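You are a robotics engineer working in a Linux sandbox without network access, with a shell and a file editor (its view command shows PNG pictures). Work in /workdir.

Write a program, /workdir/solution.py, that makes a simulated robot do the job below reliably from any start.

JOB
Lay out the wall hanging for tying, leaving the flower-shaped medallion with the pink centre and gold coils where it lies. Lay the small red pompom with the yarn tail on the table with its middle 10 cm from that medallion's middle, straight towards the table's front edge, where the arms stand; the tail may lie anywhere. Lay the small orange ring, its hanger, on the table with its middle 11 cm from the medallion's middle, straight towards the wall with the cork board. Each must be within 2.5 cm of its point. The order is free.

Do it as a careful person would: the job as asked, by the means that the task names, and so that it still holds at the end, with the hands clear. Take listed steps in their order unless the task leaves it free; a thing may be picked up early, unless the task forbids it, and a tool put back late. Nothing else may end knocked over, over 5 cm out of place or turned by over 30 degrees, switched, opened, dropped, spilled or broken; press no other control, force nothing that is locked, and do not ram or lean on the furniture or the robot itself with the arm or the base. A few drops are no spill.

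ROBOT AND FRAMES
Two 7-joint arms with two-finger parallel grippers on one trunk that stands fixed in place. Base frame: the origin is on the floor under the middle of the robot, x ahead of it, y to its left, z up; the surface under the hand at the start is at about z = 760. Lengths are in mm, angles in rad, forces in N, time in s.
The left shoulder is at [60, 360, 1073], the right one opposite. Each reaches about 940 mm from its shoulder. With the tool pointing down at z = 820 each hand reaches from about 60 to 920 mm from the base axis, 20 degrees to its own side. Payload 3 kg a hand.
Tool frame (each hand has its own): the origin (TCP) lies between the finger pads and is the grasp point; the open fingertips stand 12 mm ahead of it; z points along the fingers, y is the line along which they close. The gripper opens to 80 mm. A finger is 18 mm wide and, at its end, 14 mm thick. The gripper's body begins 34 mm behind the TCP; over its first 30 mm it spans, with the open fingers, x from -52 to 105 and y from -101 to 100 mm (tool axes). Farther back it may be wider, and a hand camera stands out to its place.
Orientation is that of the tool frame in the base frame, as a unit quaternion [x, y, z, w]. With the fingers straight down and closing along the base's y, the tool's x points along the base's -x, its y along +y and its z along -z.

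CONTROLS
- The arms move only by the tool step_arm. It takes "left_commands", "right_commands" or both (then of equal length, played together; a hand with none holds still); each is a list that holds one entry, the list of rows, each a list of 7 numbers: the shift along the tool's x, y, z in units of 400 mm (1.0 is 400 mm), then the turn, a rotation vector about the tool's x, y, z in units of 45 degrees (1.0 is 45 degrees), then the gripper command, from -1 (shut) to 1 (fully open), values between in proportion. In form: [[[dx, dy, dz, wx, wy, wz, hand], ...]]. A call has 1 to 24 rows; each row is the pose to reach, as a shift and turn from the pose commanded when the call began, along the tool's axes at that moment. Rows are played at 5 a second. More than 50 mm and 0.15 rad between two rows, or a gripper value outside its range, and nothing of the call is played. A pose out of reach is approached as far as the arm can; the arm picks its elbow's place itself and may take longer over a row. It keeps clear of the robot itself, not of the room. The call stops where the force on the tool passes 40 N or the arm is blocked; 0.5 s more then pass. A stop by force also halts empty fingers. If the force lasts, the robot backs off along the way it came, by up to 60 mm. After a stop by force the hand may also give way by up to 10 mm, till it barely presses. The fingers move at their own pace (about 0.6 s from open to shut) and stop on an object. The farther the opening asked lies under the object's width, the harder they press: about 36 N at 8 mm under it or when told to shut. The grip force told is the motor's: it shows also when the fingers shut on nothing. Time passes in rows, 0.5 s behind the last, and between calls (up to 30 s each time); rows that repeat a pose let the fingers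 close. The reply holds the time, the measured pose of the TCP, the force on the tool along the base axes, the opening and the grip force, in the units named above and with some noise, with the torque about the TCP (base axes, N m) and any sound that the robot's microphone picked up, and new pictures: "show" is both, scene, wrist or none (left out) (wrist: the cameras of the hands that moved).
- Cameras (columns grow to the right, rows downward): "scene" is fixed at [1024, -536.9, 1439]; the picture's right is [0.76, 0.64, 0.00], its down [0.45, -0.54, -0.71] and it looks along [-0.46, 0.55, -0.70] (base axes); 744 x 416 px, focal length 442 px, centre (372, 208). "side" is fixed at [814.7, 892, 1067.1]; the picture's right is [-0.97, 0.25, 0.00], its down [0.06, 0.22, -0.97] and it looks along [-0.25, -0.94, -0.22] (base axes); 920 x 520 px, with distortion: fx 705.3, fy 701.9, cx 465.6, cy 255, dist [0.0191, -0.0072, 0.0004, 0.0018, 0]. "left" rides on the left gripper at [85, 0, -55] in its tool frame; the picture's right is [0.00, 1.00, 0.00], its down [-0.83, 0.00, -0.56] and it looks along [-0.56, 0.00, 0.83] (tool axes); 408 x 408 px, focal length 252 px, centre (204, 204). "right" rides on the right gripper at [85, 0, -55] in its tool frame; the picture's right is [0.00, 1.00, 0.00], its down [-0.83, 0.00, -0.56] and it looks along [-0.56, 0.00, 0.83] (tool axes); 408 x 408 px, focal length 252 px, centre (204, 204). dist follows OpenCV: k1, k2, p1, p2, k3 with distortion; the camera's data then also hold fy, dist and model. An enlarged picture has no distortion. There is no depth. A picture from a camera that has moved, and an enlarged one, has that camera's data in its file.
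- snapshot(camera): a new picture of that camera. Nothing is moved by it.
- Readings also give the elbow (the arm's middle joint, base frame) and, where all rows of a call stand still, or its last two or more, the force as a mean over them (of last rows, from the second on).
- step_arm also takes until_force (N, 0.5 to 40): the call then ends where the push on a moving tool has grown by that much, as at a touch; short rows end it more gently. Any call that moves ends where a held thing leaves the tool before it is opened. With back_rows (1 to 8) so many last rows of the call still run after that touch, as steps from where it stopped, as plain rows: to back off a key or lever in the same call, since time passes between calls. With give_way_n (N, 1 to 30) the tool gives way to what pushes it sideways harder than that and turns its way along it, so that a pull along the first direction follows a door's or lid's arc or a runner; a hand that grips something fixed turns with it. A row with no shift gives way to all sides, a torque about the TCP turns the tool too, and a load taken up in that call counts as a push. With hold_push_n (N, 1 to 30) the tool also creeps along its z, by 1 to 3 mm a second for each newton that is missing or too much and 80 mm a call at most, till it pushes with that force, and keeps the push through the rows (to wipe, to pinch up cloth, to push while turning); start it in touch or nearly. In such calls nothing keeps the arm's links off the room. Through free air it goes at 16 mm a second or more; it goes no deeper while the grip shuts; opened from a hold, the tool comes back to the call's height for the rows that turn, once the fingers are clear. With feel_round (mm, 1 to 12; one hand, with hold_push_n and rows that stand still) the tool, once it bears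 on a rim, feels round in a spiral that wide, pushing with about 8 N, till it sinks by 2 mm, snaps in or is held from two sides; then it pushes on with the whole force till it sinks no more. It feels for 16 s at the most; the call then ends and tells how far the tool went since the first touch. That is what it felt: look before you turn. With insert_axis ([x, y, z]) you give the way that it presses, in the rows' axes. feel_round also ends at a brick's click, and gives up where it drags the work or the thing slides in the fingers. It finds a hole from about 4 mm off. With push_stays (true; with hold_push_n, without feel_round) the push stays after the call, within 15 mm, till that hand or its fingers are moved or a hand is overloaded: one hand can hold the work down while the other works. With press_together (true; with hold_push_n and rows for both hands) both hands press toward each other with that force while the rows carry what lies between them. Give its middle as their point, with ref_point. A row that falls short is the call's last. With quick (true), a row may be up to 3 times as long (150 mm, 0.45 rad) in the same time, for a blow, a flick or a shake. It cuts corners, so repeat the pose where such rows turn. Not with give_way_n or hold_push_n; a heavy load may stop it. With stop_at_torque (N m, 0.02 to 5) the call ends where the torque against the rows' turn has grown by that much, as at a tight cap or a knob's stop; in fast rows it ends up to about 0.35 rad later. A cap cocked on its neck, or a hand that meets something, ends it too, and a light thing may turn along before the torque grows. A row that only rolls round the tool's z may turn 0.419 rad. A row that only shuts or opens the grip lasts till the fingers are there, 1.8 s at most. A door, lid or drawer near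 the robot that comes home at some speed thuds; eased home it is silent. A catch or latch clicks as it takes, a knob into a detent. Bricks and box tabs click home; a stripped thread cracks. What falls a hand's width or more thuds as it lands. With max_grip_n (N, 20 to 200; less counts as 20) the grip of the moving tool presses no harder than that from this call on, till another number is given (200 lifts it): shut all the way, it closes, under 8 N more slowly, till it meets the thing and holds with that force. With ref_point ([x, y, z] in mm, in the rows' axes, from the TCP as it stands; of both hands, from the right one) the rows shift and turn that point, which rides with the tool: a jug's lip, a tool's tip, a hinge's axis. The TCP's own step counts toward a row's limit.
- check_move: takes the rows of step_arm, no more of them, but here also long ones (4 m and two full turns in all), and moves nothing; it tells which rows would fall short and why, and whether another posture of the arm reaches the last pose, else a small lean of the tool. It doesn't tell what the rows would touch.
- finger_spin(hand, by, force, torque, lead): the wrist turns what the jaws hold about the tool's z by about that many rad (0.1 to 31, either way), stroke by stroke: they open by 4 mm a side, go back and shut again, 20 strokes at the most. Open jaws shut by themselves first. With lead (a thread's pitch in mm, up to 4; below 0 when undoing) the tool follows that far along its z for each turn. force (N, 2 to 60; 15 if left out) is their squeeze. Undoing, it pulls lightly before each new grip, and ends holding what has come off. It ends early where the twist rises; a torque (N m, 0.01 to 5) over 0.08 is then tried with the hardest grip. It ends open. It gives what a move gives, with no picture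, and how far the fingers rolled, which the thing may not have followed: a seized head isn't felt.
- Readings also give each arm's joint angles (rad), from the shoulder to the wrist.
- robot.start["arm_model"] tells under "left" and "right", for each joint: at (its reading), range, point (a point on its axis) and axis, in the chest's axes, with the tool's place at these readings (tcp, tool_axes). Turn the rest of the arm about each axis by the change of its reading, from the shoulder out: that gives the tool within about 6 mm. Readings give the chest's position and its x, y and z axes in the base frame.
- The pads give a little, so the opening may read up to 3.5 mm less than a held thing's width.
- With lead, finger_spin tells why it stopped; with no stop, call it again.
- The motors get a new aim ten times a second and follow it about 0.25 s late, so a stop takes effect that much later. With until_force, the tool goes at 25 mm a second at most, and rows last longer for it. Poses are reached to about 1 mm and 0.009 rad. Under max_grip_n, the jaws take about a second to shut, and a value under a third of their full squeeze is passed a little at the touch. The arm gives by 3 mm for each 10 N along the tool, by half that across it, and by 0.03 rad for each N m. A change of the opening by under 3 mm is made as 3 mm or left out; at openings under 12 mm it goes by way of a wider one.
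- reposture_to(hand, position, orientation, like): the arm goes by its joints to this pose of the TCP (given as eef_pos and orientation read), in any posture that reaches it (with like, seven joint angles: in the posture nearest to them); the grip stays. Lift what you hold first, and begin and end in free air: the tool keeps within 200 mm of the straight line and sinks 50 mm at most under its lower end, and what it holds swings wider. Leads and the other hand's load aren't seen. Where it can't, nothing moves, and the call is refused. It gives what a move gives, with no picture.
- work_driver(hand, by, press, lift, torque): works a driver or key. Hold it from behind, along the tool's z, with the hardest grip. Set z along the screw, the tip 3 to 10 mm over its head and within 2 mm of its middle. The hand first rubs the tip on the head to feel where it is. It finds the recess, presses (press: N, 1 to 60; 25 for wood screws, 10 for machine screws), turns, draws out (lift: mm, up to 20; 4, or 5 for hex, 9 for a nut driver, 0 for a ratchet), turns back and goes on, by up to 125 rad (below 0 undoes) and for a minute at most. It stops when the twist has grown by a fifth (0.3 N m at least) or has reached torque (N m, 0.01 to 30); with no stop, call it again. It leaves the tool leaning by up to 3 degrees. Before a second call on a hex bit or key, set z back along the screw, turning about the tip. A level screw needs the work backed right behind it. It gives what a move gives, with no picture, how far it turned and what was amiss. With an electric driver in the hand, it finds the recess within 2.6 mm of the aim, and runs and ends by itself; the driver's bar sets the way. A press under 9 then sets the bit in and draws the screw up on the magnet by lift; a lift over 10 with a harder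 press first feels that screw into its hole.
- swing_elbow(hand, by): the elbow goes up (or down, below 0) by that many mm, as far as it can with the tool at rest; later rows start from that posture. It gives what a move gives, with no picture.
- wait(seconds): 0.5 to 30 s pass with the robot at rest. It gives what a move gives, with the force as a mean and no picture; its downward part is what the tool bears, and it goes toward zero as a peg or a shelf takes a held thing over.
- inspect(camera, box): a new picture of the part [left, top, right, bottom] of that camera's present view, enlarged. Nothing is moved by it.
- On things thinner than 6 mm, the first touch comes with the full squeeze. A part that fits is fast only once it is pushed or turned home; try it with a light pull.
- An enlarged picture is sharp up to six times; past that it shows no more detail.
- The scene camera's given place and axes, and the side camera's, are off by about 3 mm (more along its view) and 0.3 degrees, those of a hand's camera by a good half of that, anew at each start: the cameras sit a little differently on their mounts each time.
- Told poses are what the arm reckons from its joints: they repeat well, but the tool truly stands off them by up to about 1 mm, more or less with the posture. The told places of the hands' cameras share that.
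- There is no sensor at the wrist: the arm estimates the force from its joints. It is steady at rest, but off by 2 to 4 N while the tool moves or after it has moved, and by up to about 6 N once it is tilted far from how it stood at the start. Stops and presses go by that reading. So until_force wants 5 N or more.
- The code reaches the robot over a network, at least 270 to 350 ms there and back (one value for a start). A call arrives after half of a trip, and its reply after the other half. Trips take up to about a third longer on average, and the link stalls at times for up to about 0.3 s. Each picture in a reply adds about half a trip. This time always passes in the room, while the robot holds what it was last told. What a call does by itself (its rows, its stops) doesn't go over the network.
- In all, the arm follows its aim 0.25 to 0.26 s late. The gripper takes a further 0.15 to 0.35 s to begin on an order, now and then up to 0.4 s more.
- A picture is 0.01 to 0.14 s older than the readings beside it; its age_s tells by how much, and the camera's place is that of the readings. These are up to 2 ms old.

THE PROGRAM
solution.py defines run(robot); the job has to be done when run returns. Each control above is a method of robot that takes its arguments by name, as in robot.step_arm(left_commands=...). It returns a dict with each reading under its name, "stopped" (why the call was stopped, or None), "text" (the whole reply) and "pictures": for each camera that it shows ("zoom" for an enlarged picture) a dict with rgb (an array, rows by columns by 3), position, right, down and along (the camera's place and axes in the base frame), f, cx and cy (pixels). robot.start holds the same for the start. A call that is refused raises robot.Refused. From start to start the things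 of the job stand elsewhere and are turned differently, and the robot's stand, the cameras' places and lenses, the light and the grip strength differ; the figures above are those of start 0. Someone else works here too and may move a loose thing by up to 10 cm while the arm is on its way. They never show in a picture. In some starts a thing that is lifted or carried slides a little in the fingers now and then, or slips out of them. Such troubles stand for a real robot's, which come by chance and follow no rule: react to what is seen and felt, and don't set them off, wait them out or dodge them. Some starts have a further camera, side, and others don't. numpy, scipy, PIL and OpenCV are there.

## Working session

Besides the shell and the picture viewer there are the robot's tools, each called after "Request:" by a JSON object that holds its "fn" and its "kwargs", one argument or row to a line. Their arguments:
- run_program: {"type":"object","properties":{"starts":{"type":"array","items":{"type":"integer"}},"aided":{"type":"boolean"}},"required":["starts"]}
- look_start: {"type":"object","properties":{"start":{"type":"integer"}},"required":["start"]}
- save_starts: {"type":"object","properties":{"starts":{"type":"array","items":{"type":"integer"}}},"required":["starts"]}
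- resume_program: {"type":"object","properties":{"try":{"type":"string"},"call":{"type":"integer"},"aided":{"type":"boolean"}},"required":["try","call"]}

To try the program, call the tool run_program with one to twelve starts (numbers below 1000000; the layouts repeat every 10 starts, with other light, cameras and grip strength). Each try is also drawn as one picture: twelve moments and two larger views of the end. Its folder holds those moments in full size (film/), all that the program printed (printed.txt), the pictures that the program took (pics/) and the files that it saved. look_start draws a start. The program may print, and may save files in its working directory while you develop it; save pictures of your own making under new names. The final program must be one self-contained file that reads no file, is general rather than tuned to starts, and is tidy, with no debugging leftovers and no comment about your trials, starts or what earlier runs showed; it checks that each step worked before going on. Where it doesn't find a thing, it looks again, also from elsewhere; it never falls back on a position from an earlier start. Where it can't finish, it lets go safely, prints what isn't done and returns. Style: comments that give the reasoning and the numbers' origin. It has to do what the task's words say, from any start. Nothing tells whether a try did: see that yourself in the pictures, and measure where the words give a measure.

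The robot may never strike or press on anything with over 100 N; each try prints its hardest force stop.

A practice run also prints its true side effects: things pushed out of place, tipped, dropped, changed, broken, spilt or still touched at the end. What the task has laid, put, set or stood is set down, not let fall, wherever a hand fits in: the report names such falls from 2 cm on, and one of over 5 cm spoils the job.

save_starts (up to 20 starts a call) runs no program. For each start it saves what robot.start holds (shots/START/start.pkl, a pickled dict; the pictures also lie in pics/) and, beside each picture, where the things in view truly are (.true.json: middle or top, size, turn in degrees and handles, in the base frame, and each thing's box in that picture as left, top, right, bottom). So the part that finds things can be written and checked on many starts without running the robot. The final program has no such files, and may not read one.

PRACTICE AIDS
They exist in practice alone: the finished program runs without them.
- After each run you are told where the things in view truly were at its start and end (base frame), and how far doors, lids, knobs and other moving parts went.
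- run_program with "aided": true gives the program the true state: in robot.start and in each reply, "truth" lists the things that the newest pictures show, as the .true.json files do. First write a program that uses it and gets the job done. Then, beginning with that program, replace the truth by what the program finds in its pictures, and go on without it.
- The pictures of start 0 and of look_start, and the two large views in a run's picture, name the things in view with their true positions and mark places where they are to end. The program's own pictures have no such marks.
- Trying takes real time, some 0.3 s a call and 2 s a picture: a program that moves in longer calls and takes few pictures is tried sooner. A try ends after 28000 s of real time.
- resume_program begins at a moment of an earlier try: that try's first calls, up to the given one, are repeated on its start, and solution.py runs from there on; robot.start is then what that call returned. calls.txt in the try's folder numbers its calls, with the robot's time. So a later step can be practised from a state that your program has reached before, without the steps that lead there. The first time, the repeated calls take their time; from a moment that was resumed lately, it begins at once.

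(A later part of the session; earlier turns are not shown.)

```bash
cd /workdir; mkdir -p dev; cat > dev/summ.py <<'E'
import pickle,json,glob,numpy as np,sys
for s in map(int,sys.argv[1:]):
    d=pickle.load(open(f'shots/{s}/start.pkl','rb'))
    th={}
    for f in glob.glob(f'shots/{s}/pics/*.true.json'):
        for t in json.load(open(f))['things']:
            th.setdefault(t['name'],[]).append((f.split('_')[-1][:-10],t))
    print('== ',s,list(d['pictures']),d['left_eef_pos'],d['right_eef_pos'],d['chest position'],d['pictures']['scene']['position'],d['pictures']['scene']['along'],d['pictures']['scene']['f'],d['pictures']['scene']['rgb'].shape,d['pictures']['left']['f'],d['pictures']['left']['rgb'].shape)
    for n in ['craft table','bangle medallion','pompom','red yarn tail','craft ring','half-made medallion']:
        if n in th:
            t=dict(th[n][0][1]);t.pop('box',None);t.pop('name')
            print('  ',n,[a for a,b in th[n]],t)
        else: print('  ',n,'NONE')
    print('   others',[n for n in th if n not in ['craft table','bangle medallion','pompom','red yarn tail','craft ring','half-made medallion']])
E
python3 dev/summ.py $(seq 0 19)
```

```text
==  0 ['scene', 'right', 'left', 'side'] [520.6, 260.5, 970.0] [538.7, -222.0, 980.8] [-0.0, -0.1, 1073.0] [1024.  -536.9 1439. ] [-0.4602  0.5456 -0.7004] 441.9 (416, 744, 3) 252.4 (408, 408, 3)
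   craft table ['side', 'scene', 'right', 'left'] {'top': [705.0, 50.0, 760.0], 'size': [600.0, 340.0], 'yaw': -90.0}
   bangle medallion ['side', 'scene', 'right', 'left'] {'centre': [729.0, 185.0, 765.0], 'size': [127.0, 124.0, 10.0], 'yaw': -90.0, 'tilt': 0, 'foot_top_z': [760.0, 770.0]}
   pompom ['side', 'scene', 'right', 'left'] {'centre': [654.0, 16.0, 775.0], 'corners': [[673.0, 12.0, 777.0], [660.0, 35.0, 778.0], [636.0, 21.0, 780.0], [654.0, -2.0, 773.0]], 'top_z': 792.0}
   red yarn tail ['side', 'scene', 'right', 'left'] {'centre': [696.0, 155.0, 765.0], 'corners': [[700.0, 251.0, 764.0], [678.0, 272.0, 761.0], [660.0, 35.0, 767.0], [660.0, 35.0, 767.0]], 'top_z': 770.0}
   craft ring ['side', 'scene', 'right', 'left'] {'centre': [575.0, -229.0, 764.0], 'size': [49.0, 48.0, 7.0], 'yaw': -20.0, 'tilt': 0, 'foot_top_z': [760.0, 767.0]}
   half-made medallion ['side', 'scene', 'right', 'left'] {'centre': [621.0, -345.0, 765.0], 'size': [121.0, 118.0, 10.0], 'yaw': -90.0, 'tilt': 0, 'foot_top_z': [760.0, 770.0]}
   others ['plain paper coil', 'gold paper coil', 'glass bangle', 'card disc']
==  1 ['scene', 'right', 'left', 'side'] [426.3, 354.5, 1072.7] [582.3, -97.5, 1065.1] [0.1, 0.0, 1072.9] [ 886.4  929.  1827.5] [-0.2147 -0.6076 -0.7647] 571.5 (416, 744, 3) 252.4 (408, 408, 3)
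   craft table ['side', 'scene', 'right', 'left'] {'top': [705.0, 150.0, 760.0], 'size': [600.0, 340.0], 'yaw': -90.0}
   bangle medallion ['side', 'scene', 'right', 'left'] {'centre': [730.0, 285.0, 765.0], 'size': [127.0, 124.0, 10.0], 'yaw': -90.0, 'tilt': 0, 'foot_top_z': [760.0, 770.0]}
   pompom ['side', 'scene', 'right', 'left'] {'centre': [654.0, 116.0, 775.0], 'corners': [[673.0, 112.0, 777.0], [660.0, 135.0, 778.0], [636.0, 121.0, 780.0], [654.0, 98.0, 773.0]], 'top_z': 792.0}
   red yarn tail ['side', 'scene', 'right', 'left'] {'centre': [696.0, 255.0, 765.0], 'corners': [[700.0, 351.0, 764.0], [678.0, 372.0, 761.0], [660.0, 135.0, 767.0], [660.0, 135.0, 767.0]], 'top_z': 770.0}
   craft ring ['side', 'scene', 'right', 'left'] {'centre': [663.0, 33.0, 764.0], 'size': [49.0, 48.0, 7.0], 'yaw': 126.0, 'tilt': 0, 'foot_top_z': [760.0, 767.0]}
   half-made medallion ['side', 'scene', 'right', 'left'] {'centre': [621.0, -245.0, 765.0], 'size': [121.0, 118.0, 10.0], 'yaw': -90.0, 'tilt': 0, 'foot_top_z': [760.0, 770.0]}
   others ['glass bangle', 'gold paper coil', 'plain paper coil', 'card disc']
==  2 ['scene', 'right', 'left', 'side'] [519.2, 210.1, 1017.7] [564.8, -242.5, 994.6] [0.0, -0.0, 1072.9] [ 885.7 -542.3 1532.9] [-0.2547  0.5609 -0.7878] 447.4 (416, 744, 3) 252.4 (408, 408, 3)
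   craft table ['side', 'scene', 'right', 'left'] {'top': [655.0, 0.0, 760.0], 'size': [600.0, 340.0], 'yaw': -90.0}
   bangle medallion ['side', 'scene', 'right', 'left'] {'centre': [679.0, 135.0, 765.0], 'size': [127.0, 124.0, 10.0], 'yaw': -90.0, 'tilt': 0, 'foot_top_z': [760.0, 770.0]}
   pompom ['side', 'scene', 'right', 'left'] {'centre': [604.0, -34.0, 775.0], 'corners': [[623.0, -38.0, 777.0], [610.0, -14.0, 778.0], [586.0, -29.0, 780.0], [604.0, -52.0, 773.0]], 'top_z': 792.0}
   red yarn tail ['side', 'scene', 'right', 'left'] {'centre': [646.0, 105.0, 765.0], 'corners': [[650.0, 201.0, 764.0], [628.0, 222.0, 761.0], [610.0, -15.0, 767.0], [610.0, -15.0, 767.0]], 'top_z': 770.0}
   craft ring ['side', 'scene', 'right', 'left'] {'centre': [657.0, -127.0, 764.0], 'size': [49.0, 48.0, 7.0], 'yaw': 62.0, 'tilt': 0, 'foot_top_z': [760.0, 767.0]}
   half-made medallion ['side', 'scene', 'right', 'left'] {'centre': [571.0, -395.0, 765.0], 'size': [121.0, 118.0, 10.0], 'yaw': -90.0, 'tilt': 0, 'foot_top_z': [760.0, 770.0]}
   others ['glass bangle', 'plain paper coil', 'gold paper coil', 'card disc']
==  3 ['scene', 'right', 'left', 'side'] [507.2, 463.5, 979.2] [626.9, -126.3, 994.1] [-0.2, 0.0, 1073.0] [ 809.2  838.2 1446.3] [-0.2351 -0.7464 -0.6226] 571.5 (416, 744, 3) 252.4 (408, 408, 3)
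   craft table ['side', 'scene', 'right', 'left'] {'top': [655.0, 100.0, 760.0], 'size': [600.0, 340.0], 'yaw': -90.0}
   bangle medallion NONE
   pompom ['side', 'scene', 'right', 'left'] {'centre': [604.0, 66.0, 775.0], 'corners': [[623.0, 62.0, 777.0], [610.0, 86.0, 778.0], [586.0, 71.0, 780.0], [604.0, 48.0, 773.0]], 'top_z': 792.0}
   red yarn tail NONE
   craft ring ['side', 'scene', 'right', 'left'] {'centre': [485.0, 103.0, 764.0], 'size': [49.0, 48.0, 7.0], 'yaw': 3.0, 'tilt': 0, 'foot_top_z': [760.0, 767.0]}
   half-made medallion ['side', 'scene', 'right', 'left'] {'centre': [571.0, -295.0, 765.0], 'size': [121.0, 118.0, 10.0], 'yaw': -90.0, 'tilt': 0, 'foot_top_z': [760.0, 770.0]}
   others ['plain paper coil', 'glass bangle', 'newspaper tube', 'card disc']
==  4 ['scene', 'right', 'left', 'side'] [442.6, 297.9, 999.0] [639.7, -191.4, 1028.7] [-0.1, -0.0, 1072.6] [ 930.2  649.5 1501. ] [-0.3701 -0.6206 -0.6913] 571.5 (416, 744, 3) 252.4 (408, 408, 3)
   craft table ['side', 'scene', 'right', 'left'] {'top': [655.0, 100.0, 760.0], 'size': [600.0, 340.0], 'yaw': -90.0}
   bangle medallion ['side', 'scene', 'right', 'left'] {'centre': [680.0, 235.0, 765.0], 'size': [127.0, 124.0, 10.0], 'yaw': -90.0, 'tilt': 0, 'foot_top_z': [760.0, 770.0]}
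   pompom ['side', 'scene', 'right', 'left'] {'centre': [604.0, 66.0, 775.0], 'corners': [[623.0, 62.0, 777.0], [610.0, 85.0, 778.0], [586.0, 71.0, 780.0], [604.0, 48.0, 773.0]], 'top_z': 792.0}
   red yarn tail ['side', 'scene', 'right', 'left'] {'centre': [646.0, 205.0, 765.0], 'corners': [[650.0, 301.0, 764.0], [628.0, 322.0, 761.0], [610.0, 85.0, 767.0], [610.0, 85.0, 767.0]], 'top_z': 770.0}
   craft ring ['side', 'scene', 'right', 'left'] {'centre': [608.0, -29.0, 764.0], 'size': [49.0, 48.0, 7.0], 'yaw': -68.0, 'tilt': 0, 'foot_top_z': [760.0, 767.0]}
   half-made medallion ['side', 'scene', 'right', 'left'] {'centre': [571.0, -295.0, 765.0], 'size': [121.0, 118.0, 10.0], 'yaw': -90.0, 'tilt': 0, 'foot_top_z': [760.0, 770.0]}
   others ['glass bangle', 'plain paper coil', 'card disc', 'gold paper coil', 'glue gun']
==  5 ['scene', 'right', 'left', 'side'] [530.0, 368.0, 967.4] [616.3, -179.0, 986.4] [0.0, 0.0, 1073.1] [ 856.6 -500.7 1490.5] [-0.2054  0.632  -0.7472] 465.5 (416, 744, 3) 252.4 (408, 408, 3)
   craft table ['side', 'scene', 'right', 'left'] {'top': [655.0, 100.0, 760.0], 'size': [600.0, 340.0], 'yaw': -90.0}
   bangle medallion ['side', 'scene', 'right', 'left'] {'centre': [680.0, 235.0, 765.0], 'size': [127.0, 124.0, 10.0], 'yaw': -90.0, 'tilt': 0, 'foot_top_z': [760.0, 770.0]}
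   pompom ['side', 'scene', 'right', 'left'] {'centre': [604.0, 66.0, 775.0], 'corners': [[623.0, 62.0, 777.0], [610.0, 85.0, 778.0], [586.0, 71.0, 780.0], [604.0, 48.0, 773.0]], 'top_z': 792.0}
   red yarn tail ['side', 'scene', 'right', 'left'] {'centre': [646.0, 205.0, 765.0], 'corners': [[650.0, 301.0, 764.0], [628.0, 322.0, 761.0], [610.0, 85.0, 767.0], [610.0, 85.0, 767.0]], 'top_z': 770.0}
   craft ring ['side', 'scene', 'right', 'left'] {'centre': [621.0, -61.0, 764.0], 'size': [49.0, 48.0, 7.0], 'yaw': 54.0, 'tilt': 0, 'foot_top_z': [760.0, 767.0]}
   half-made medallion ['side', 'scene', 'right', 'left'] {'centre': [571.0, -295.0, 765.0], 'size': [121.0, 118.0, 10.0], 'yaw': -90.0, 'tilt': 0, 'foot_top_z': [760.0, 770.0]}
   others ['plain paper coil', 'glass bangle', 'card disc', 'gold paper coil', 'newspaper tube']
==  6 ['scene', 'right', 'left', 'side'] [450.1, 257.5, 1060.1] [478.0, -82.2, 1074.8] [0.1, -0.1, 1073.1] [ 809.   731.3 1504.6] [-0.23   -0.6936 -0.6826] 520.5 (416, 744, 3) 252.4 (408, 408, 3)
   craft table ['side', 'scene', 'right', 'left'] {'top': [655.0, 100.0, 760.0], 'size': [600.0, 340.0], 'yaw': -90.0}
   bangle medallion ['side', 'scene', 'right', 'left'] {'centre': [680.0, 235.0, 765.0], 'size': [127.0, 124.0, 10.0], 'yaw': -90.0, 'tilt': 0, 'foot_top_z': [760.0, 770.0]}
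   pompom ['side', 'scene', 'right', 'left'] {'centre': [604.0, 66.0, 775.0], 'corners': [[623.0, 62.0, 777.0], [610.0, 85.0, 778.0], [586.0, 71.0, 780.0], [604.0, 48.0, 773.0]], 'top_z': 792.0}
   red yarn tail ['side', 'scene', 'right', 'left'] {'centre': [646.0, 205.0, 765.0], 'corners': [[650.0, 301.0, 764.0], [628.0, 322.0, 761.0], [610.0, 85.0, 767.0], [610.0, 85.0, 767.0]], 'top_z': 770.0}
   craft ring ['side', 'scene', 'right', 'left'] {'centre': [479.0, -141.0, 764.0], 'size': [49.0, 48.0, 7.0], 'yaw': -56.0, 'tilt': 0, 'foot_top_z': [760.0, 767.0]}
   half-made medallion ['side', 'scene', 'right', 'left'] {'centre': [571.0, -295.0, 765.0], 'size': [121.0, 118.0, 10.0], 'yaw': -90.0, 'tilt': 0, 'foot_top_z': [760.0, 770.0]}
   others ['plain paper coil', 'glass bangle', 'gold paper coil']
==  7 ['scene', 'right', 'left', 'side'] [582.2, 362.3, 1013.9] [656.7, -118.1, 980.7] [-0.1, 0.1, 1073.1] [ 282.9  809.4 1333.6] [ 0.3262 -0.7461 -0.5804] 571.5 (416, 744, 3) 252.4 (408, 408, 3)
   craft table ['side', 'scene', 'right', 'left'] {'top': [655.0, 100.0, 760.0], 'size': [600.0, 340.0], 'yaw': -90.0}
   bangle medallion ['side', 'scene', 'right', 'left'] {'centre': [679.0, 235.0, 765.0], 'size': [127.0, 124.0, 10.0], 'yaw': -90.0, 'tilt': 0, 'foot_top_z': [760.0, 770.0]}
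   pompom ['side', 'scene', 'right', 'left'] {'centre': [604.0, 66.0, 775.0], 'corners': [[623.0, 62.0, 777.0], [610.0, 86.0, 778.0], [586.0, 71.0, 780.0], [604.0, 48.0, 773.0]], 'top_z': 792.0}
   red yarn tail ['side', 'scene', 'right', 'left'] {'centre': [646.0, 205.0, 765.0], 'corners': [[650.0, 301.0, 764.0], [628.0, 322.0, 761.0], [610.0, 85.0, 767.0], [610.0, 85.0, 767.0]], 'top_z': 770.0}
   craft ring ['side', 'scene', 'right', 'left'] {'centre': [642.0, -20.0, 764.0], 'size': [49.0, 48.0, 7.0], 'yaw': -92.0, 'tilt': 0, 'foot_top_z': [760.0, 767.0]}
   half-made medallion ['side', 'scene', 'right', 'left'] {'centre': [571.0, -295.0, 765.0], 'size': [121.0, 118.0, 10.0], 'yaw': -90.0, 'tilt': 0, 'foot_top_z': [760.0, 770.0]}
   others ['glass bangle', 'plain paper coil', 'yarn trimming', 'card disc', 'green yarn tail']
==  8 ['scene', 'right', 'left', 'side'] [482.6, 366.7, 1018.7] [406.0, -60.2, 1066.1] [-0.2, -0.2, 1072.8] [ 818.1 -621.1 1375.4] [-0.23    0.7496 -0.6207] 468.8 (416, 744, 3) 252.4 (408, 408, 3)
   craft table ['side', 'scene', 'right', 'left'] {'top': [705.0, 100.0, 760.0], 'size': [600.0, 340.0], 'yaw': -90.0}
   bangle medallion ['side', 'scene', 'right', 'left'] {'centre': [729.0, 235.0, 765.0], 'size': [127.0, 124.0, 10.0], 'yaw': -90.0, 'tilt': 0, 'foot_top_z': [760.0, 770.0]}
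   pompom ['side', 'scene', 'right', 'left'] {'centre': [654.0, 66.0, 775.0], 'corners': [[673.0, 62.0, 777.0], [660.0, 86.0, 778.0], [636.0, 71.0, 780.0], [654.0, 48.0, 773.0]], 'top_z': 792.0}
   red yarn tail ['side', 'scene', 'right', 'left'] {'centre': [696.0, 205.0, 765.0], 'corners': [[700.0, 301.0, 764.0], [678.0, 322.0, 761.0], [660.0, 85.0, 767.0], [660.0, 85.0, 767.0]], 'top_z': 770.0}
   craft ring ['side', 'scene', 'right', 'left'] {'centre': [627.0, 10.0, 764.0], 'size': [49.0, 48.0, 7.0], 'yaw': -10.0, 'tilt': 0, 'foot_top_z': [760.0, 767.0]}
   half-made medallion ['side', 'scene', 'right', 'left'] {'centre': [621.0, -295.0, 765.0], 'size': [121.0, 118.0, 10.0], 'yaw': -90.0, 'tilt': 0, 'foot_top_z': [760.0, 770.0]}
   others ['plain paper coil', 'newspaper tube']
==  9 ['scene', 'right', 'left', 'side'] [495.9, 309.9, 1031.2] [636.3, -189.0, 1003.4] [0.1, 0.0, 1072.9] [ 917.  -526.2 1433.5] [-0.3904  0.6073 -0.6919] 444.3 (416, 744, 3) 252.4 (408, 408, 3)
   craft table ['side', 'scene', 'right', 'left'] {'top': [655.0, 100.0, 760.0], 'size': [600.0, 340.0], 'yaw': -90.0}
   bangle medallion ['side', 'scene', 'right', 'left'] {'centre': [680.0, 235.0, 765.0], 'size': [127.0, 124.0, 10.0], 'yaw': -90.0, 'tilt': 0, 'foot_top_z': [760.0, 770.0]}
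   pompom ['side', 'scene', 'right', 'left'] {'centre': [604.0, 66.0, 775.0], 'corners': [[623.0, 62.0, 777.0], [610.0, 85.0, 778.0], [586.0, 71.0, 780.0], [604.0, 48.0, 773.0]], 'top_z': 792.0}
   red yarn tail ['side', 'scene', 'right', 'left'] {'centre': [646.0, 205.0, 765.0], 'corners': [[650.0, 301.0, 764.0], [628.0, 322.0, 761.0], [610.0, 85.0, 767.0], [610.0, 85.0, 767.0]], 'top_z': 770.0}
   craft ring ['side', 'scene', 'right', 'left'] {'centre': [540.0, -87.0, 764.0], 'size': [49.0, 48.0, 7.0], 'yaw': -37.0, 'tilt': 0, 'foot_top_z': [760.0, 767.0]}
   half-made medallion ['side', 'scene', 'right', 'left'] {'centre': [571.0, -295.0, 765.0], 'size': [121.0, 118.0, 10.0], 'yaw': -90.0, 'tilt': 0, 'foot_top_z': [760.0, 770.0]}
   others ['glass bangle', 'card disc', 'plain paper coil', 'gold paper coil', 'glue gun']
==  10 ['scene', 'right', 'left', 'side'] [559.0, 333.5, 1018.1] [475.8, -194.0, 976.6] [0.1, 0.0, 1072.9] [ 863.1 -639.5 1419.6] [-0.3278  0.6687 -0.6674] 443.8 (416, 744, 3) 252.4 (408, 408, 3)
   craft table ['side', 'scene', 'right', 'left'] {'top': [705.0, 50.0, 760.0], 'size': [600.0, 340.0], 'yaw': -90.0}
   bangle medallion ['side', 'scene', 'right', 'left'] {'centre': [729.0, 185.0, 765.0], 'size': [127.0, 124.0, 10.0], 'yaw': -90.0, 'tilt': 0, 'foot_top_z': [760.0, 770.0]}
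   pompom ['side', 'scene', 'right', 'left'] {'centre': [654.0, 16.0, 775.0], 'corners': [[673.0, 12.0, 777.0], [660.0, 36.0, 778.0], [636.0, 21.0, 780.0], [654.0, -2.0, 773.0]], 'top_z': 792.0}
   red yarn tail ['side', 'scene', 'right', 'left'] {'centre': [696.0, 155.0, 765.0], 'corners': [[700.0, 251.0, 764.0], [678.0, 272.0, 761.0], [660.0, 35.0, 767.0], [660.0, 35.0, 767.0]], 'top_z': 770.0}
   craft ring ['side', 'scene', 'right', 'left'] {'centre': [575.0, -229.0, 764.0], 'size': [49.0, 48.0, 7.0], 'yaw': -20.0, 'tilt': 0, 'foot_top_z': [760.0, 767.0]}
   half-made medallion ['side', 'scene', 'right', 'left'] {'centre': [621.0, -345.0, 765.0], 'size': [121.0, 118.0, 10.0], 'yaw': -90.0, 'tilt': 0, 'foot_top_z': [760.0, 770.0]}
   others ['plain paper coil', 'gold paper coil', 'newspaper tube', 'glass bangle']
==  11 ['scene', 'right', 'left', 'side'] [401.3, 364.6, 1056.0] [407.3, -56.7, 1055.1] [-0.1, 0.1, 1073.0] [ 976.4 -230.7 1625.7] [-0.3552  0.3912 -0.849 ] 381.7 (416, 744, 3) 252.4 (408, 408, 3)
   craft table ['side', 'scene', 'right', 'left'] {'top': [705.0, 150.0, 760.0], 'size': [600.0, 340.0], 'yaw': -90.0}
   bangle medallion ['side', 'scene', 'right', 'left'] {'centre': [730.0, 285.0, 765.0], 'size': [127.0, 124.0, 10.0], 'yaw': -90.0, 'tilt': 0, 'foot_top_z': [760.0, 770.0]}
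   pompom ['side', 'scene', 'right', 'left'] {'centre': [654.0, 116.0, 775.0], 'corners': [[673.0, 112.0, 777.0], [660.0, 135.0, 778.0], [636.0, 121.0, 780.0], [654.0, 98.0, 773.0]], 'top_z': 792.0}
   red yarn tail ['side', 'scene', 'right', 'left'] {'centre': [696.0, 255.0, 765.0], 'corners': [[700.0, 351.0, 764.0], [678.0, 372.0, 761.0], [660.0, 135.0, 767.0], [660.0, 135.0, 767.0]], 'top_z': 770.0}
   craft ring ['side', 'scene', 'right', 'left'] {'centre': [663.0, 33.0, 764.0], 'size': [49.0, 48.0, 7.0], 'yaw': 126.0, 'tilt': 0, 'foot_top_z': [760.0, 767.0]}
   half-made medallion ['side', 'scene', 'right', 'left'] {'centre': [621.0, -245.0, 765.0], 'size': [121.0, 118.0, 10.0], 'yaw': -90.0, 'tilt': 0, 'foot_top_z': [760.0, 770.0]}
   others ['plain paper coil', 'gold paper coil']
==  12 ['scene', 'right', 'left', 'side'] [482.9, 219.3, 987.0] [638.1, -219.6, 983.6] [0.0, -0.1, 1073.1] [ 830.2  944.9 1656.2] [-0.2134 -0.7344 -0.6442] 571.5 (416, 744, 3) 252.4 (408, 408, 3)
   craft table ['side', 'scene', 'right', 'left'] {'top': [655.0, 0.0, 760.0], 'size': [600.0, 340.0], 'yaw': -90.0}
   bangle medallion ['side', 'scene', 'right', 'left'] {'centre': [679.0, 135.0, 765.0], 'size': [127.0, 124.0, 10.0], 'yaw': -90.0, 'tilt': 0, 'foot_top_z': [760.0, 770.0]}
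   pompom ['side', 'scene', 'right', 'left'] {'centre': [604.0, -34.0, 775.0], 'corners': [[623.0, -38.0, 777.0], [610.0, -14.0, 778.0], [586.0, -29.0, 780.0], [604.0, -52.0, 773.0]], 'top_z': 792.0}
   red yarn tail ['side', 'scene', 'right', 'left'] {'centre': [646.0, 105.0, 765.0], 'corners': [[650.0, 201.0, 764.0], [628.0, 222.0, 761.0], [610.0, -15.0, 767.0], [610.0, -15.0, 767.0]], 'top_z': 770.0}
   craft ring ['side', 'scene', 'right', 'left'] {'centre': [657.0, -127.0, 764.0], 'size': [49.0, 48.0, 7.0], 'yaw': 62.0, 'tilt': 0, 'foot_top_z': [760.0, 767.0]}
   half-made medallion ['side', 'scene', 'right', 'left'] {'centre': [571.0, -395.0, 765.0], 'size': [121.0, 118.0, 10.0], 'yaw': -90.0, 'tilt': 0, 'foot_top_z': [760.0, 770.0]}
   others ['glass bangle', 'plain paper coil', 'yarn trimming', 'card disc', 'green yarn tail', 'gold paper coil']
==  13 ['scene', 'right', 'left', 'side'] [467.1, 397.3, 974.4] [687.3, -51.9, 1057.4] [0.0, -0.0, 1073.0] [ 948.2  529.9 1595.9] [-0.3785 -0.4965 -0.7812] 571.5 (416, 744, 3) 252.4 (408, 408, 3)
   craft table ['side', 'scene', 'right', 'left'] {'top': [655.0, 100.0, 760.0], 'size': [600.0, 340.0], 'yaw': -90.0}
   bangle medallion ['side', 'scene', 'right', 'left'] {'centre': [680.0, 235.0, 765.0], 'size': [127.0, 124.0, 10.0], 'yaw': -90.0, 'tilt': 0, 'foot_top_z': [760.0, 770.0]}
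   pompom ['side', 'scene', 'right', 'left'] {'centre': [604.0, 66.0, 775.0], 'corners': [[623.0, 62.0, 777.0], [610.0, 85.0, 778.0], [586.0, 71.0, 780.0], [604.0, 48.0, 773.0]], 'top_z': 792.0}
   red yarn tail ['side', 'scene', 'right', 'left'] {'centre': [646.0, 205.0, 765.0], 'corners': [[650.0, 301.0, 764.0], [628.0, 322.0, 761.0], [610.0, 85.0, 767.0], [610.0, 85.0, 767.0]], 'top_z': 770.0}
   craft ring ['side', 'scene', 'right', 'left'] {'centre': [485.0, 103.0, 764.0], 'size': [49.0, 48.0, 7.0], 'yaw': 3.0, 'tilt': 0, 'foot_top_z': [760.0, 767.0]}
   half-made medallion NONE
   others ['plain paper coil', 'newspaper tube', 'green yarn tail', 'glass bangle']
==  14 ['scene', 'right', 'left', 'side'] [431.9, 313.4, 1014.1] [554.7, -129.9, 1028.5] [-0.0, 0.0, 1073.1] [ 884.2 -932.7 1499.8] [-0.2525  0.8001 -0.5442] 571.5 (416, 744, 3) 252.4 (408, 408, 3)
   craft table ['side', 'scene', 'right', 'left'] {'top': [655.0, 100.0, 760.0], 'size': [600.0, 340.0], 'yaw': -90.0}
   bangle medallion ['side', 'scene', 'right', 'left'] {'centre': [680.0, 235.0, 765.0], 'size': [127.0, 124.0, 10.0], 'yaw': -90.0, 'tilt': 0, 'foot_top_z': [760.0, 770.0]}
   pompom ['side', 'scene', 'right', 'left'] {'centre': [604.0, 66.0, 775.0], 'corners': [[623.0, 62.0, 777.0], [610.0, 85.0, 778.0], [586.0, 71.0, 780.0], [604.0, 48.0, 773.0]], 'top_z': 792.0}
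   red yarn tail ['side', 'scene', 'right', 'left'] {'centre': [646.0, 205.0, 765.0], 'corners': [[650.0, 301.0, 764.0], [628.0, 322.0, 761.0], [610.0, 85.0, 767.0], [610.0, 85.0, 767.0]], 'top_z': 770.0}
   craft ring ['side', 'scene', 'right', 'left'] {'centre': [608.0, -29.0, 764.0], 'size': [49.0, 48.0, 7.0], 'yaw': -68.0, 'tilt': 0, 'foot_top_z': [760.0, 767.0]}
   half-made medallion ['side', 'scene', 'right', 'left'] {'centre': [571.0, -295.0, 765.0], 'size': [121.0, 118.0, 10.0], 'yaw': -90.0, 'tilt': 0, 'foot_top_z': [760.0, 770.0]}
   others ['plain paper coil', 'glass bangle', 'gold paper coil', 'card disc', 'glue gun switch']
==  15 ['scene', 'right', 'left', 'side'] [508.8, 323.5, 1005.5] [406.7, -54.8, 1071.0] [0.2, -0.1, 1072.9] [ 716.  -394.8 1627.6] [-0.1464  0.4688 -0.8711] 472.9 (416, 744, 3) 252.4 (408, 408, 3)
   craft table ['side', 'scene', 'right', 'left'] {'top': [655.0, 100.0, 760.0], 'size': [600.0, 340.0], 'yaw': -90.0}
   bangle medallion ['side', 'scene', 'right', 'left'] {'centre': [679.0, 235.0, 765.0], 'size': [127.0, 124.0, 10.0], 'yaw': -90.0, 'tilt': 0, 'foot_top_z': [760.0, 770.0]}
   pompom ['side', 'scene', 'right', 'left'] {'centre': [604.0, 66.0, 775.0], 'corners': [[623.0, 62.0, 777.0], [610.0, 86.0, 778.0], [586.0, 71.0, 780.0], [604.0, 48.0, 773.0]], 'top_z': 792.0}
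   red yarn tail ['side', 'scene', 'right', 'left'] {'centre': [646.0, 205.0, 765.0], 'corners': [[650.0, 301.0, 764.0], [628.0, 322.0, 761.0], [610.0, 85.0, 767.0], [610.0, 85.0, 767.0]], 'top_z': 770.0}
   craft ring ['side', 'scene', 'right', 'left'] {'centre': [621.0, -61.0, 764.0], 'size': [49.0, 48.0, 7.0], 'yaw': 54.0, 'tilt': 0, 'foot_top_z': [760.0, 767.0]}
   half-made medallion ['side', 'scene', 'right', 'left'] {'centre': [571.0, -295.0, 765.0], 'size': [121.0, 118.0, 10.0], 'yaw': -90.0, 'tilt': 0, 'foot_top_z': [760.0, 770.0]}
   others ['plain paper coil', 'newspaper tube']
==  16 ['scene', 'right', 'left', 'side'] [569.0, 304.2, 1015.1] [624.7, -155.5, 1043.5] [0.1, -0.0, 1073.0] [ 875.1  633.9 1563.7] [-0.3038 -0.6157 -0.727 ] 514.7 (416, 744, 3) 252.4 (408, 408, 3)
   craft table ['side', 'scene', 'right', 'left'] {'top': [655.0, 100.0, 760.0], 'size': [600.0, 340.0], 'yaw': -90.0}
   bangle medallion ['side', 'scene', 'right', 'left'] {'centre': [679.0, 235.0, 765.0], 'size': [127.0, 124.0, 10.0], 'yaw': -90.0, 'tilt': 0, 'foot_top_z': [760.0, 770.0]}
   pompom ['side', 'scene', 'right', 'left'] {'centre': [604.0, 66.0, 775.0], 'corners': [[623.0, 62.0, 777.0], [610.0, 86.0, 778.0], [586.0, 71.0, 780.0], [604.0, 48.0, 773.0]], 'top_z': 792.0}
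   red yarn tail ['side', 'scene', 'right', 'left'] {'centre': [646.0, 205.0, 765.0], 'corners': [[650.0, 301.0, 764.0], [628.0, 322.0, 761.0], [610.0, 85.0, 767.0], [610.0, 85.0, 767.0]], 'top_z': 770.0}
   craft ring ['side', 'scene', 'right', 'left'] {'centre': [479.0, -141.0, 764.0], 'size': [49.0, 48.0, 7.0], 'yaw': -56.0, 'tilt': 0, 'foot_top_z': [760.0, 767.0]}
   half-made medallion ['side', 'scene', 'right', 'left'] {'centre': [571.0, -295.0, 765.0], 'size': [121.0, 118.0, 10.0], 'yaw': -90.0, 'tilt': 0, 'foot_top_z': [760.0, 770.0]}
   others ['plain paper coil', 'glass bangle', 'card disc', 'gold paper coil', 'glue gun switch']
==  17 ['scene', 'right', 'left', 'side'] [485.1, 395.5, 1068.4] [523.6, -110.5, 985.5] [-0.0, 0.1, 1072.9] [  39.9  609.  1381.1] [ 0.5726 -0.562  -0.5969] 558.8 (416, 744, 3) 252.4 (408, 408, 3)
   craft table ['side', 'scene', 'right', 'left'] {'top': [655.0, 100.0, 760.0], 'size': [600.0, 340.0], 'yaw': -90.0}
   bangle medallion NONE
   pompom ['side', 'scene', 'right', 'left'] {'centre': [604.0, 66.0, 775.0], 'corners': [[623.0, 62.0, 777.0], [610.0, 85.0, 778.0], [586.0, 71.0, 780.0], [604.0, 48.0, 773.0]], 'top_z': 792.0}
   red yarn tail NONE
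   craft ring ['side', 'scene', 'right', 'left'] {'centre': [642.0, -20.0, 764.0], 'size': [49.0, 48.0, 7.0], 'yaw': -92.0, 'tilt': 0, 'foot_top_z': [760.0, 767.0]}
   half-made medallion ['side', 'scene', 'right', 'left'] {'centre': [571.0, -295.0, 765.0], 'size': [121.0, 118.0, 10.0], 'yaw': -90.0, 'tilt': 0, 'foot_top_z': [760.0, 770.0]}
   others ['plain paper coil', 'glass bangle', 'yarn trimming', 'gold paper coil', 'card disc', 'newspaper tube']
==  18 ['scene', 'right', 'left', 'side'] [551.6, 424.9, 974.1] [610.7, -130.2, 969.8] [-0.0, 0.1, 1073.2] [ 913.4 -408.2 1574.2] [-0.2336  0.5281 -0.8164] 427.8 (416, 744, 3) 252.4 (408, 408, 3)
   craft table ['side', 'scene', 'right', 'left'] {'top': [705.0, 100.0, 760.0], 'size': [600.0, 340.0], 'yaw': -90.0}
   bangle medallion NONE
   pompom ['side', 'scene', 'right', 'left'] {'centre': [654.0, 66.0, 775.0], 'corners': [[673.0, 62.0, 777.0], [660.0, 86.0, 778.0], [636.0, 71.0, 780.0], [654.0, 48.0, 773.0]], 'top_z': 792.0}
   red yarn tail NONE
   craft ring ['side', 'scene', 'right', 'left'] {'centre': [627.0, 10.0, 764.0], 'size': [49.0, 48.0, 7.0], 'yaw': -10.0, 'tilt': 0, 'foot_top_z': [760.0, 767.0]}
   half-made medallion ['side', 'scene', 'right', 'left'] {'centre': [621.0, -295.0, 765.0], 'size': [121.0, 118.0, 10.0], 'yaw': -90.0, 'tilt': 0, 'foot_top_z': [760.0, 770.0]}
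   others ['plain paper coil', 'glass bangle', 'newspaper tube', 'gold paper coil']
==  19 ['scene', 'right', 'left', 'side'] [536.9, 389.9, 1059.9] [594.9, -125.1, 979.4] [0.0, -0.1, 1072.9] [ 858.1 -792.4 1720.8] [-0.2587  0.6713 -0.6946] 571.5 (416, 744, 3) 252.4 (408, 408, 3)
   craft table ['side', 'scene', 'right', 'left'] {'top': [655.0, 100.0, 760.0], 'size': [600.0, 340.0], 'yaw': -90.0}
   bangle medallion ['side', 'scene', 'right', 'left'] {'centre': [680.0, 235.0, 765.0], 'size': [127.0, 124.0, 10.0], 'yaw': -90.0, 'tilt': 0, 'foot_top_z': [760.0, 770.0]}
   pompom ['side', 'scene', 'right', 'left'] {'centre': [604.0, 66.0, 775.0], 'corners': [[623.0, 62.0, 777.0], [610.0, 85.0, 778.0], [586.0, 71.0, 780.0], [604.0, 48.0, 773.0]], 'top_z': 792.0}
   red yarn tail ['side', 'scene', 'right', 'left'] {'centre': [646.0, 205.0, 765.0], 'corners': [[650.0, 301.0, 764.0], [628.0, 322.0, 761.0], [610.0, 85.0, 767.0], [610.0, 85.0, 767.0]], 'top_z': 770.0}
   craft ring ['side', 'scene', 'right', 'left'] {'centre': [540.0, -87.0, 764.0], 'size': [49.0, 48.0, 7.0], 'yaw': -37.0, 'tilt': 0, 'foot_top_z': [760.0, 767.0]}
   half-made medallion ['side', 'scene', 'right', 'left'] {'centre': [571.0, -295.0, 765.0], 'size': [121.0, 118.0, 10.0], 'yaw': -90.0, 'tilt': 0, 'foot_top_z': [760.0, 770.0]}
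   others ['glass bangle', 'plain paper coil', 'card disc', 'gold paper coil']
```

```bash
cd /workdir; cat > dev/mont.py <<'E'
import pickle,numpy as np,cv2,sys
def mont(ims,cols):
    h=max(i.shape[0] for i in ims);w=max(i.shape[1] for i in ims)
    rows=(len(ims)+cols-1)//cols
    M=np.zeros((rows*h,cols*w,3),np.uint8)
    for k,i in enumerate(ims):
        M[k//cols*h:k//cols*h+i.shape[0],k%cols*w:k%cols*w+i.shape[1]]=i
    return M
if __name__=='__main__':
    cam=sys.argv[1];out=sys.argv[2];cols=int(sys.argv[3])
    ims=[]
    for s in sys.argv[4:]:
        d=pickle.load(open(f'shots/{s}/start.pkl','rb'))
        for c in cam.split(','):
          if c in d['pictures']:
            im=d['pictures'][c]['rgb'][...,::-1].copy()
            cv2.putText(im,s+' '+c,(5,20),0,0.7,(0,0,255),2)
            ims.append(im)
    cv2.imwrite(out,mont(ims,cols))
E
python3 dev/mont.py scene dev/m1.png 2 0 1 2 3 4 5; python3 dev/mont.py scene dev/m2.png 2 6 7 8 9 10 11
```

```text
(no output)
```

View /workdir/dev/m1.png

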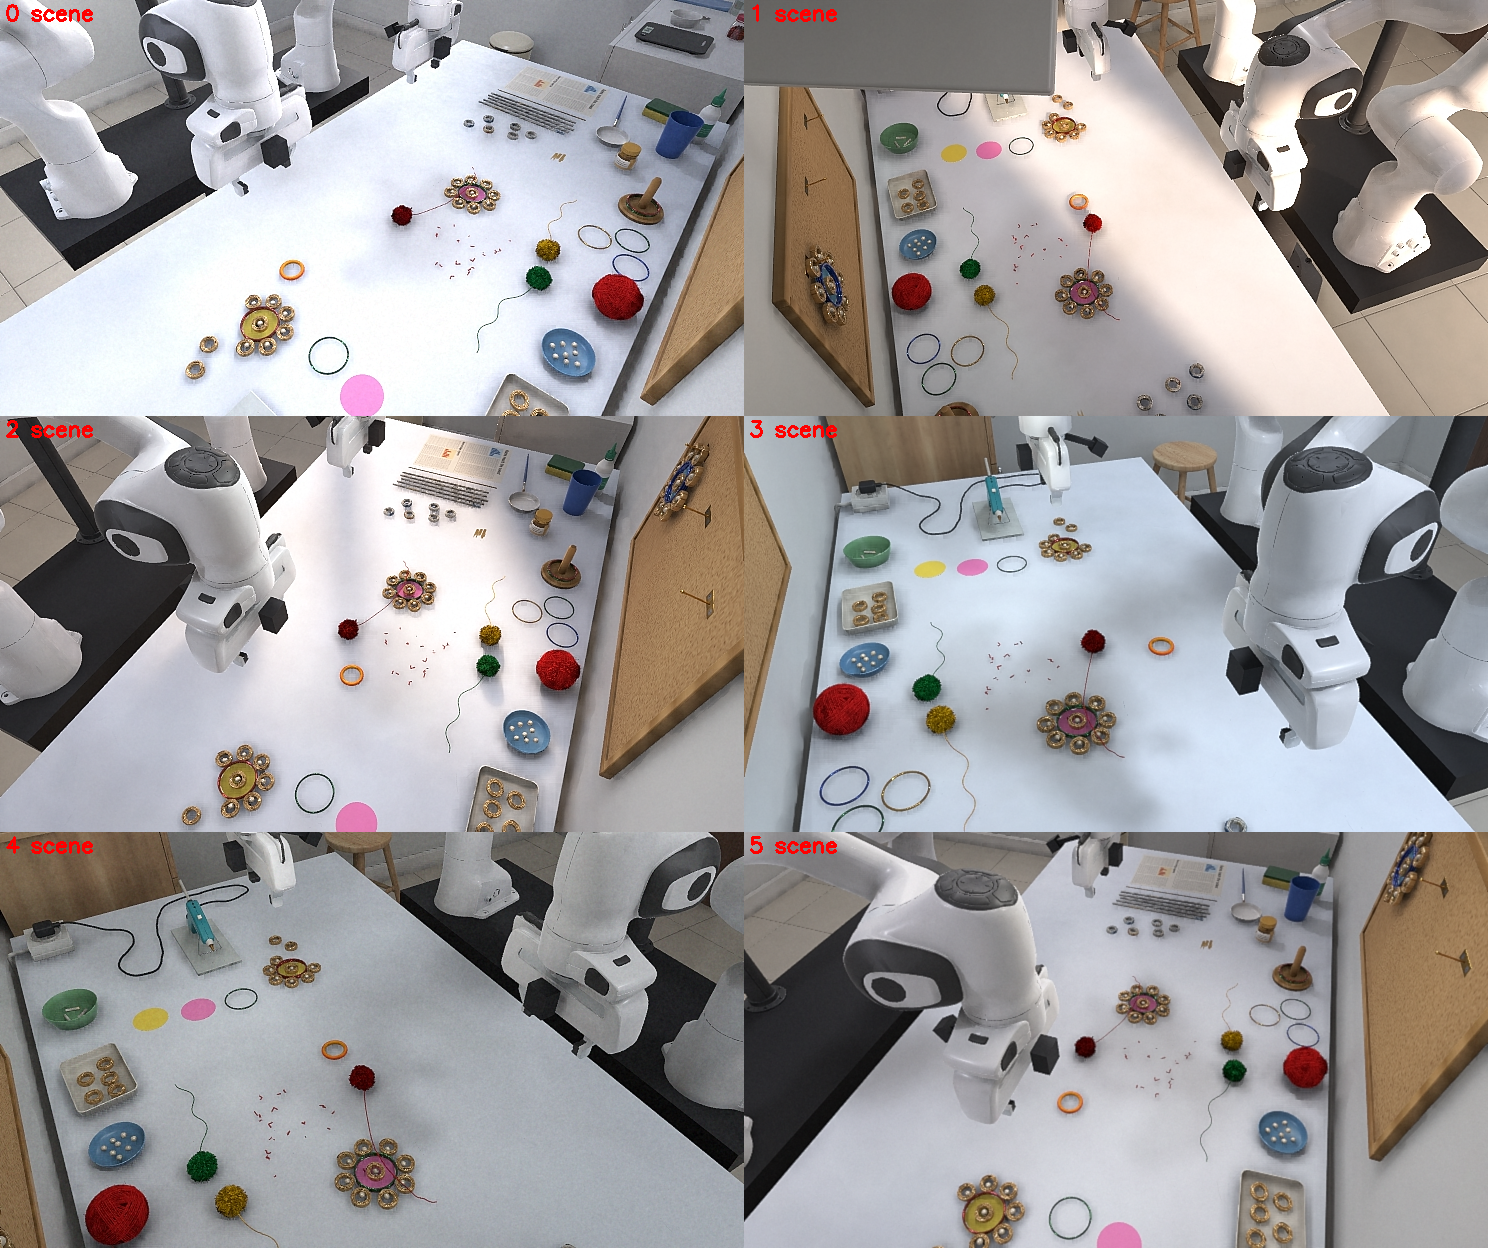

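View /workdir/dev/m2.png

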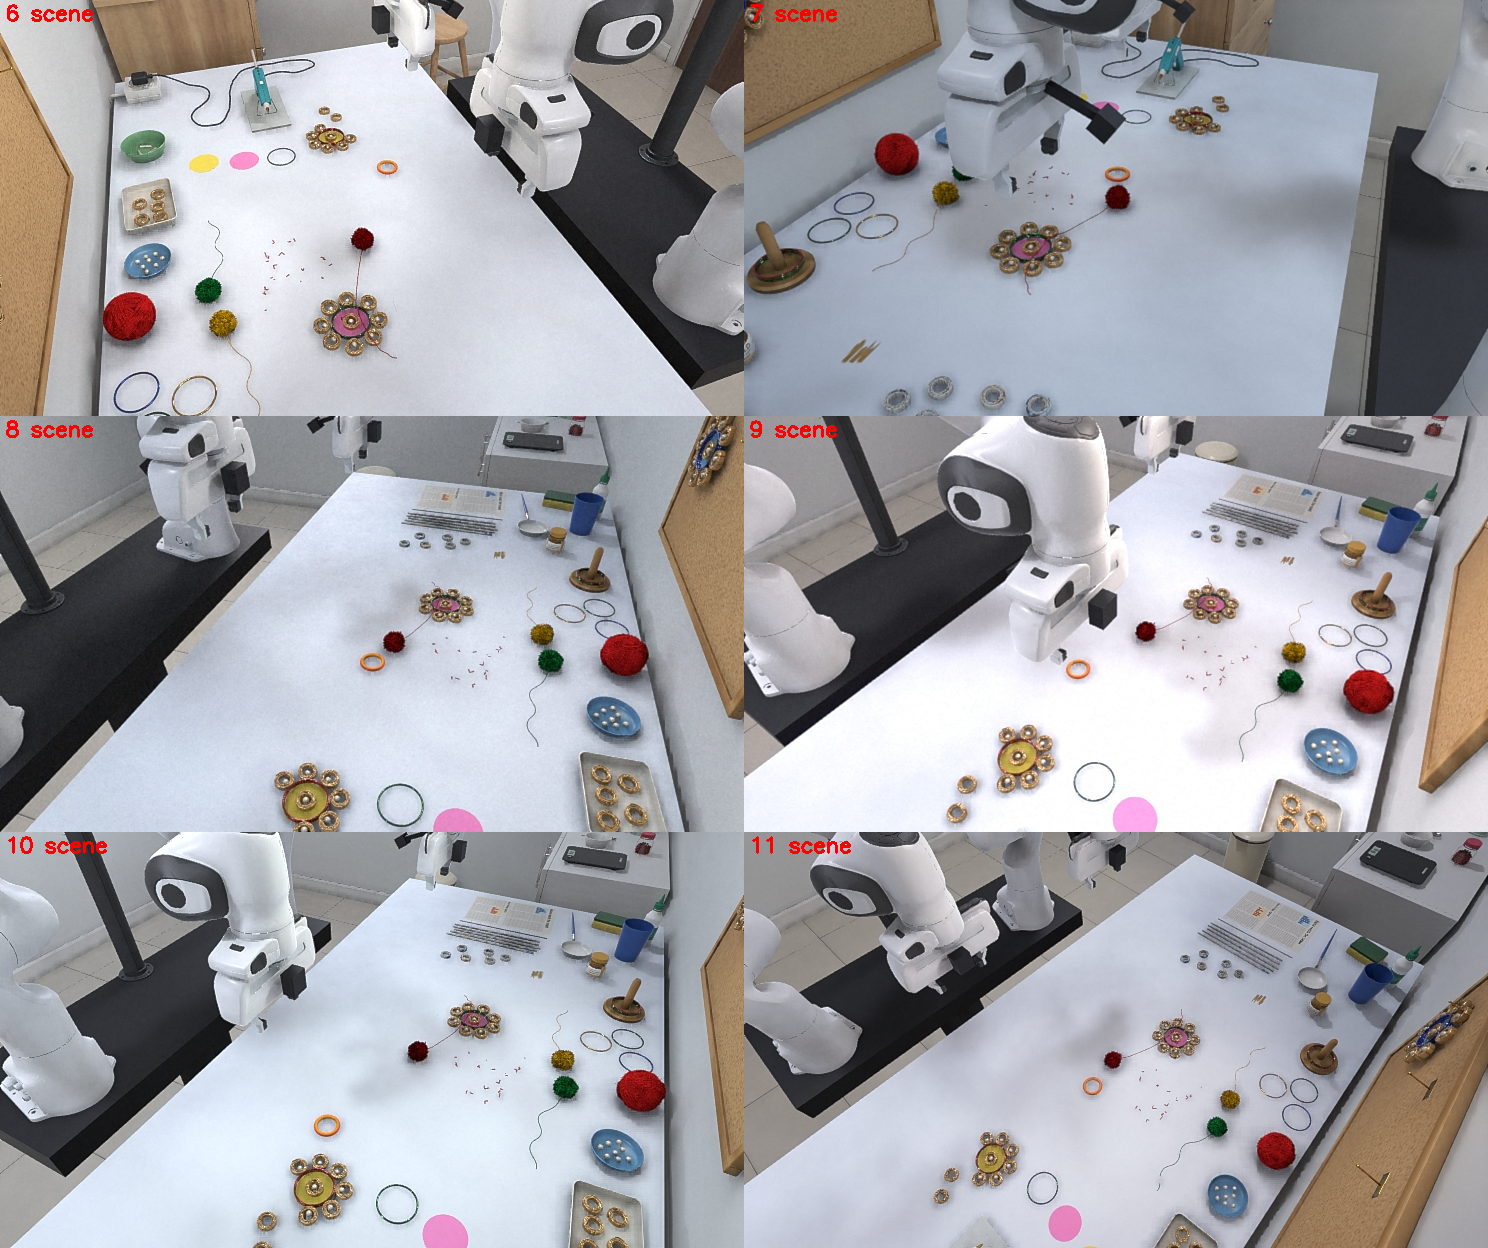

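```bash
cd /workdir; python3 dev/mont.py left,right dev/m1.png 4 1 2 3 4 7 8; python3 dev/mont.py side dev/m2.png 2 1 3 7 8 ; python3 - <<'E'
import pickle
for s in range(20):
    d=pickle.load(open(f'shots/{s}/start.pkl','rb'))
    p=d['pictures']['side']; print(s,p['position'],p['along'],p['f'],p.get('model'),p.get('dist'),p['rgb'].shape, d['left_orientation'],d['right_orientation'], d['pictures']['scene'].get('dist'),d['pictures']['left'].get('dist'))
E
```

```text
0 [ 814.7  892.  1067.1] [-0.247  -0.9426 -0.2248] 705.3 radial [ 0.0191 -0.0072  0.0004  0.0018  0.    ] (520, 920, 3) [0.0, 1.0, 0.0, 0.0] [0.001, 1.0, 0.0, 0.0] None None
1 [ 920.4  940.6 1143.3] [-0.3559 -0.8811 -0.3116] 705.3 radial [ 0.0191 -0.0072  0.0004  0.0018  0.    ] (520, 920, 3) [0.0, 1.0, 0.0, 0.0] [0.0, 1.0, 0.0, 0.0] None None
2 [ 828.9  823.4 1062.1] [-0.3106 -0.9258 -0.2154] 705.3 radial [ 0.0191 -0.0072  0.0004  0.0018  0.    ] (520, 920, 3) [0.0, 1.0, 0.0, 0.0] [0.002, 1.0, 0.002, 0.0] None None
3 [ 291.2 -711.7 1204.9] [ 0.3168  0.8784 -0.3578] 705.3 radial [ 0.0191 -0.0072  0.0004  0.0018  0.    ] (520, 920, 3) [-0.001, 1.0, 0.0, 0.0] [-0.001, 1.0, 0.0, 0.001] None None
4 [ 505.9  943.5 1128.5] [ 0.0754 -0.9454 -0.3171] 705.3 radial [ 0.0191 -0.0072  0.0004  0.0018  0.    ] (520, 920, 3) [0.0, 1.0, 0.0, 0.0] [0.0, 1.0, 0.0, 0.0] None None
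5 [ -32.5 1107.4 1244.7] [ 0.4897 -0.8128 -0.3154] 705.3 radial [ 0.0191 -0.0072  0.0004  0.0018  0.    ] (520, 920, 3) [0.0, 1.0, 0.0, 0.0] [0.0, 1.0, 0.0, 0.0] None None
6 [ 163.8  899.8 1131.3] [ 0.3806 -0.8731 -0.3047] 705.3 radial [ 0.0191 -0.0072  0.0004  0.0018  0.    ] (520, 920, 3) [0.001, 1.0, 0.0, 0.0] [0.0, 1.0, 0.0, 0.0] None None
7 [  17.8 -967.2 1117.4] [ 0.4994  0.8489 -0.1729] 705.3 radial [ 0.0191 -0.0072  0.0004  0.0018  0.    ] (520, 920, 3) [0.0, 1.0, 0.0, 0.0] [0.0, 1.0, 0.0, 0.0] None None
8 [-158.4  960.  1292.4] [ 0.6206 -0.7022 -0.3489] 705.3 radial [ 0.0191 -0.0072  0.0004  0.0018  0.    ] (520, 920, 3) [0.0, 1.0, 0.001, -0.001] [0.0, 1.0, 0.0, 0.0] None None
9 [ 706.2 1295.  1190.2] [-0.1205 -0.9585 -0.2583] 705.3 radial [ 0.0191 -0.0072  0.0004  0.0018  0.    ] (520, 920, 3) [-0.001, 1.0, 0.0, 0.0] [0.001, 1.0, 0.001, 0.0] None None
10 [ -46.1 -951.6 1262.9] [ 0.5596  0.7681 -0.3113] 705.3 radial [ 0.0191 -0.0072  0.0004  0.0018  0.    ] (520, 920, 3) [0.0, 1.0, 0.0, 0.0] [0.0, 1.0, 0.0, 0.0] None None
11 [ 895.1  949.9 1141.3] [-0.3451 -0.8857 -0.3105] 705.3 radial [ 0.0191 -0.0072  0.0004  0.0018  0.    ] (520, 920, 3) [0.0, 1.0, 0.0, -0.001] [0.001, 1.0, 0.0, -0.001] None None
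12 [ 499.3 -840.1 1143.9] [ 0.149   0.9356 -0.32  ] 705.3 radial [ 0.0191 -0.0072  0.0004  0.0018  0.    ] (520, 920, 3) [0.0, 1.0, 0.0, 0.0] [0.0, 1.0, 0.0, 0.0] None None
13 [ 335.  -712.7 1255. ] [ 0.2591  0.8707 -0.418 ] 705.3 radial [ 0.0191 -0.0072  0.0004  0.0018  0.    ] (520, 920, 3) [0.0, 1.0, 0.0, 0.0] [0.0, 1.0, 0.0, 0.0] None None
14 [ 264.7  886.1 1129. ] [ 0.3621 -0.8754 -0.3203] 705.3 radial [ 0.0191 -0.0072  0.0004  0.0018  0.    ] (520, 920, 3) [0.0, 1.0, 0.0, 0.0] [-0.001, 1.0, -0.001, 0.0] None None
15 [ 177.3 -661.8 1057.7] [ 0.5179  0.8371 -0.1761] 705.3 radial [ 0.0191 -0.0072  0.0004  0.0018  0.    ] (520, 920, 3) [0.0, 1.0, 0.0, 0.0] [0.0, 1.0, 0.0, 0.0] None None
16 [ 128. -698. 1061.] [ 0.5208  0.8291 -0.2035] 705.3 radial [ 0.0191 -0.0072  0.0004  0.0018  0.    ] (520, 920, 3) [-0.002, 1.0, 0.0, 0.0] [0.0, 1.0, 0.0, 0.0] None None
17 [ 960.7  871.8 1055.2] [-0.4391 -0.8764 -0.198 ] 705.3 radial [ 0.0191 -0.0072  0.0004  0.0018  0.    ] (520, 920, 3) [0.0, 1.0, 0.0, 0.0] [0.0, 1.0, 0.0, 0.0] None None
18 [ 188.  -599.3 1200. ] [ 0.5493  0.7659 -0.3342] 705.3 radial [ 0.0191 -0.0072  0.0004  0.0018  0.    ] (520, 920, 3) [0.0, 1.0, 0.0, 0.001] [-0.001, 1.0, 0.0, 0.001] None None
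19 [ 107.6  840.9 1091.1] [ 0.4794 -0.8376 -0.2619] 705.3 radial [ 0.0191 -0.0072  0.0004  0.0018  0.    ] (520, 920, 3) [0.0, 1.0, 0.0, 0.0] [0.0, 1.0, 0.0, 0.0] None None
```

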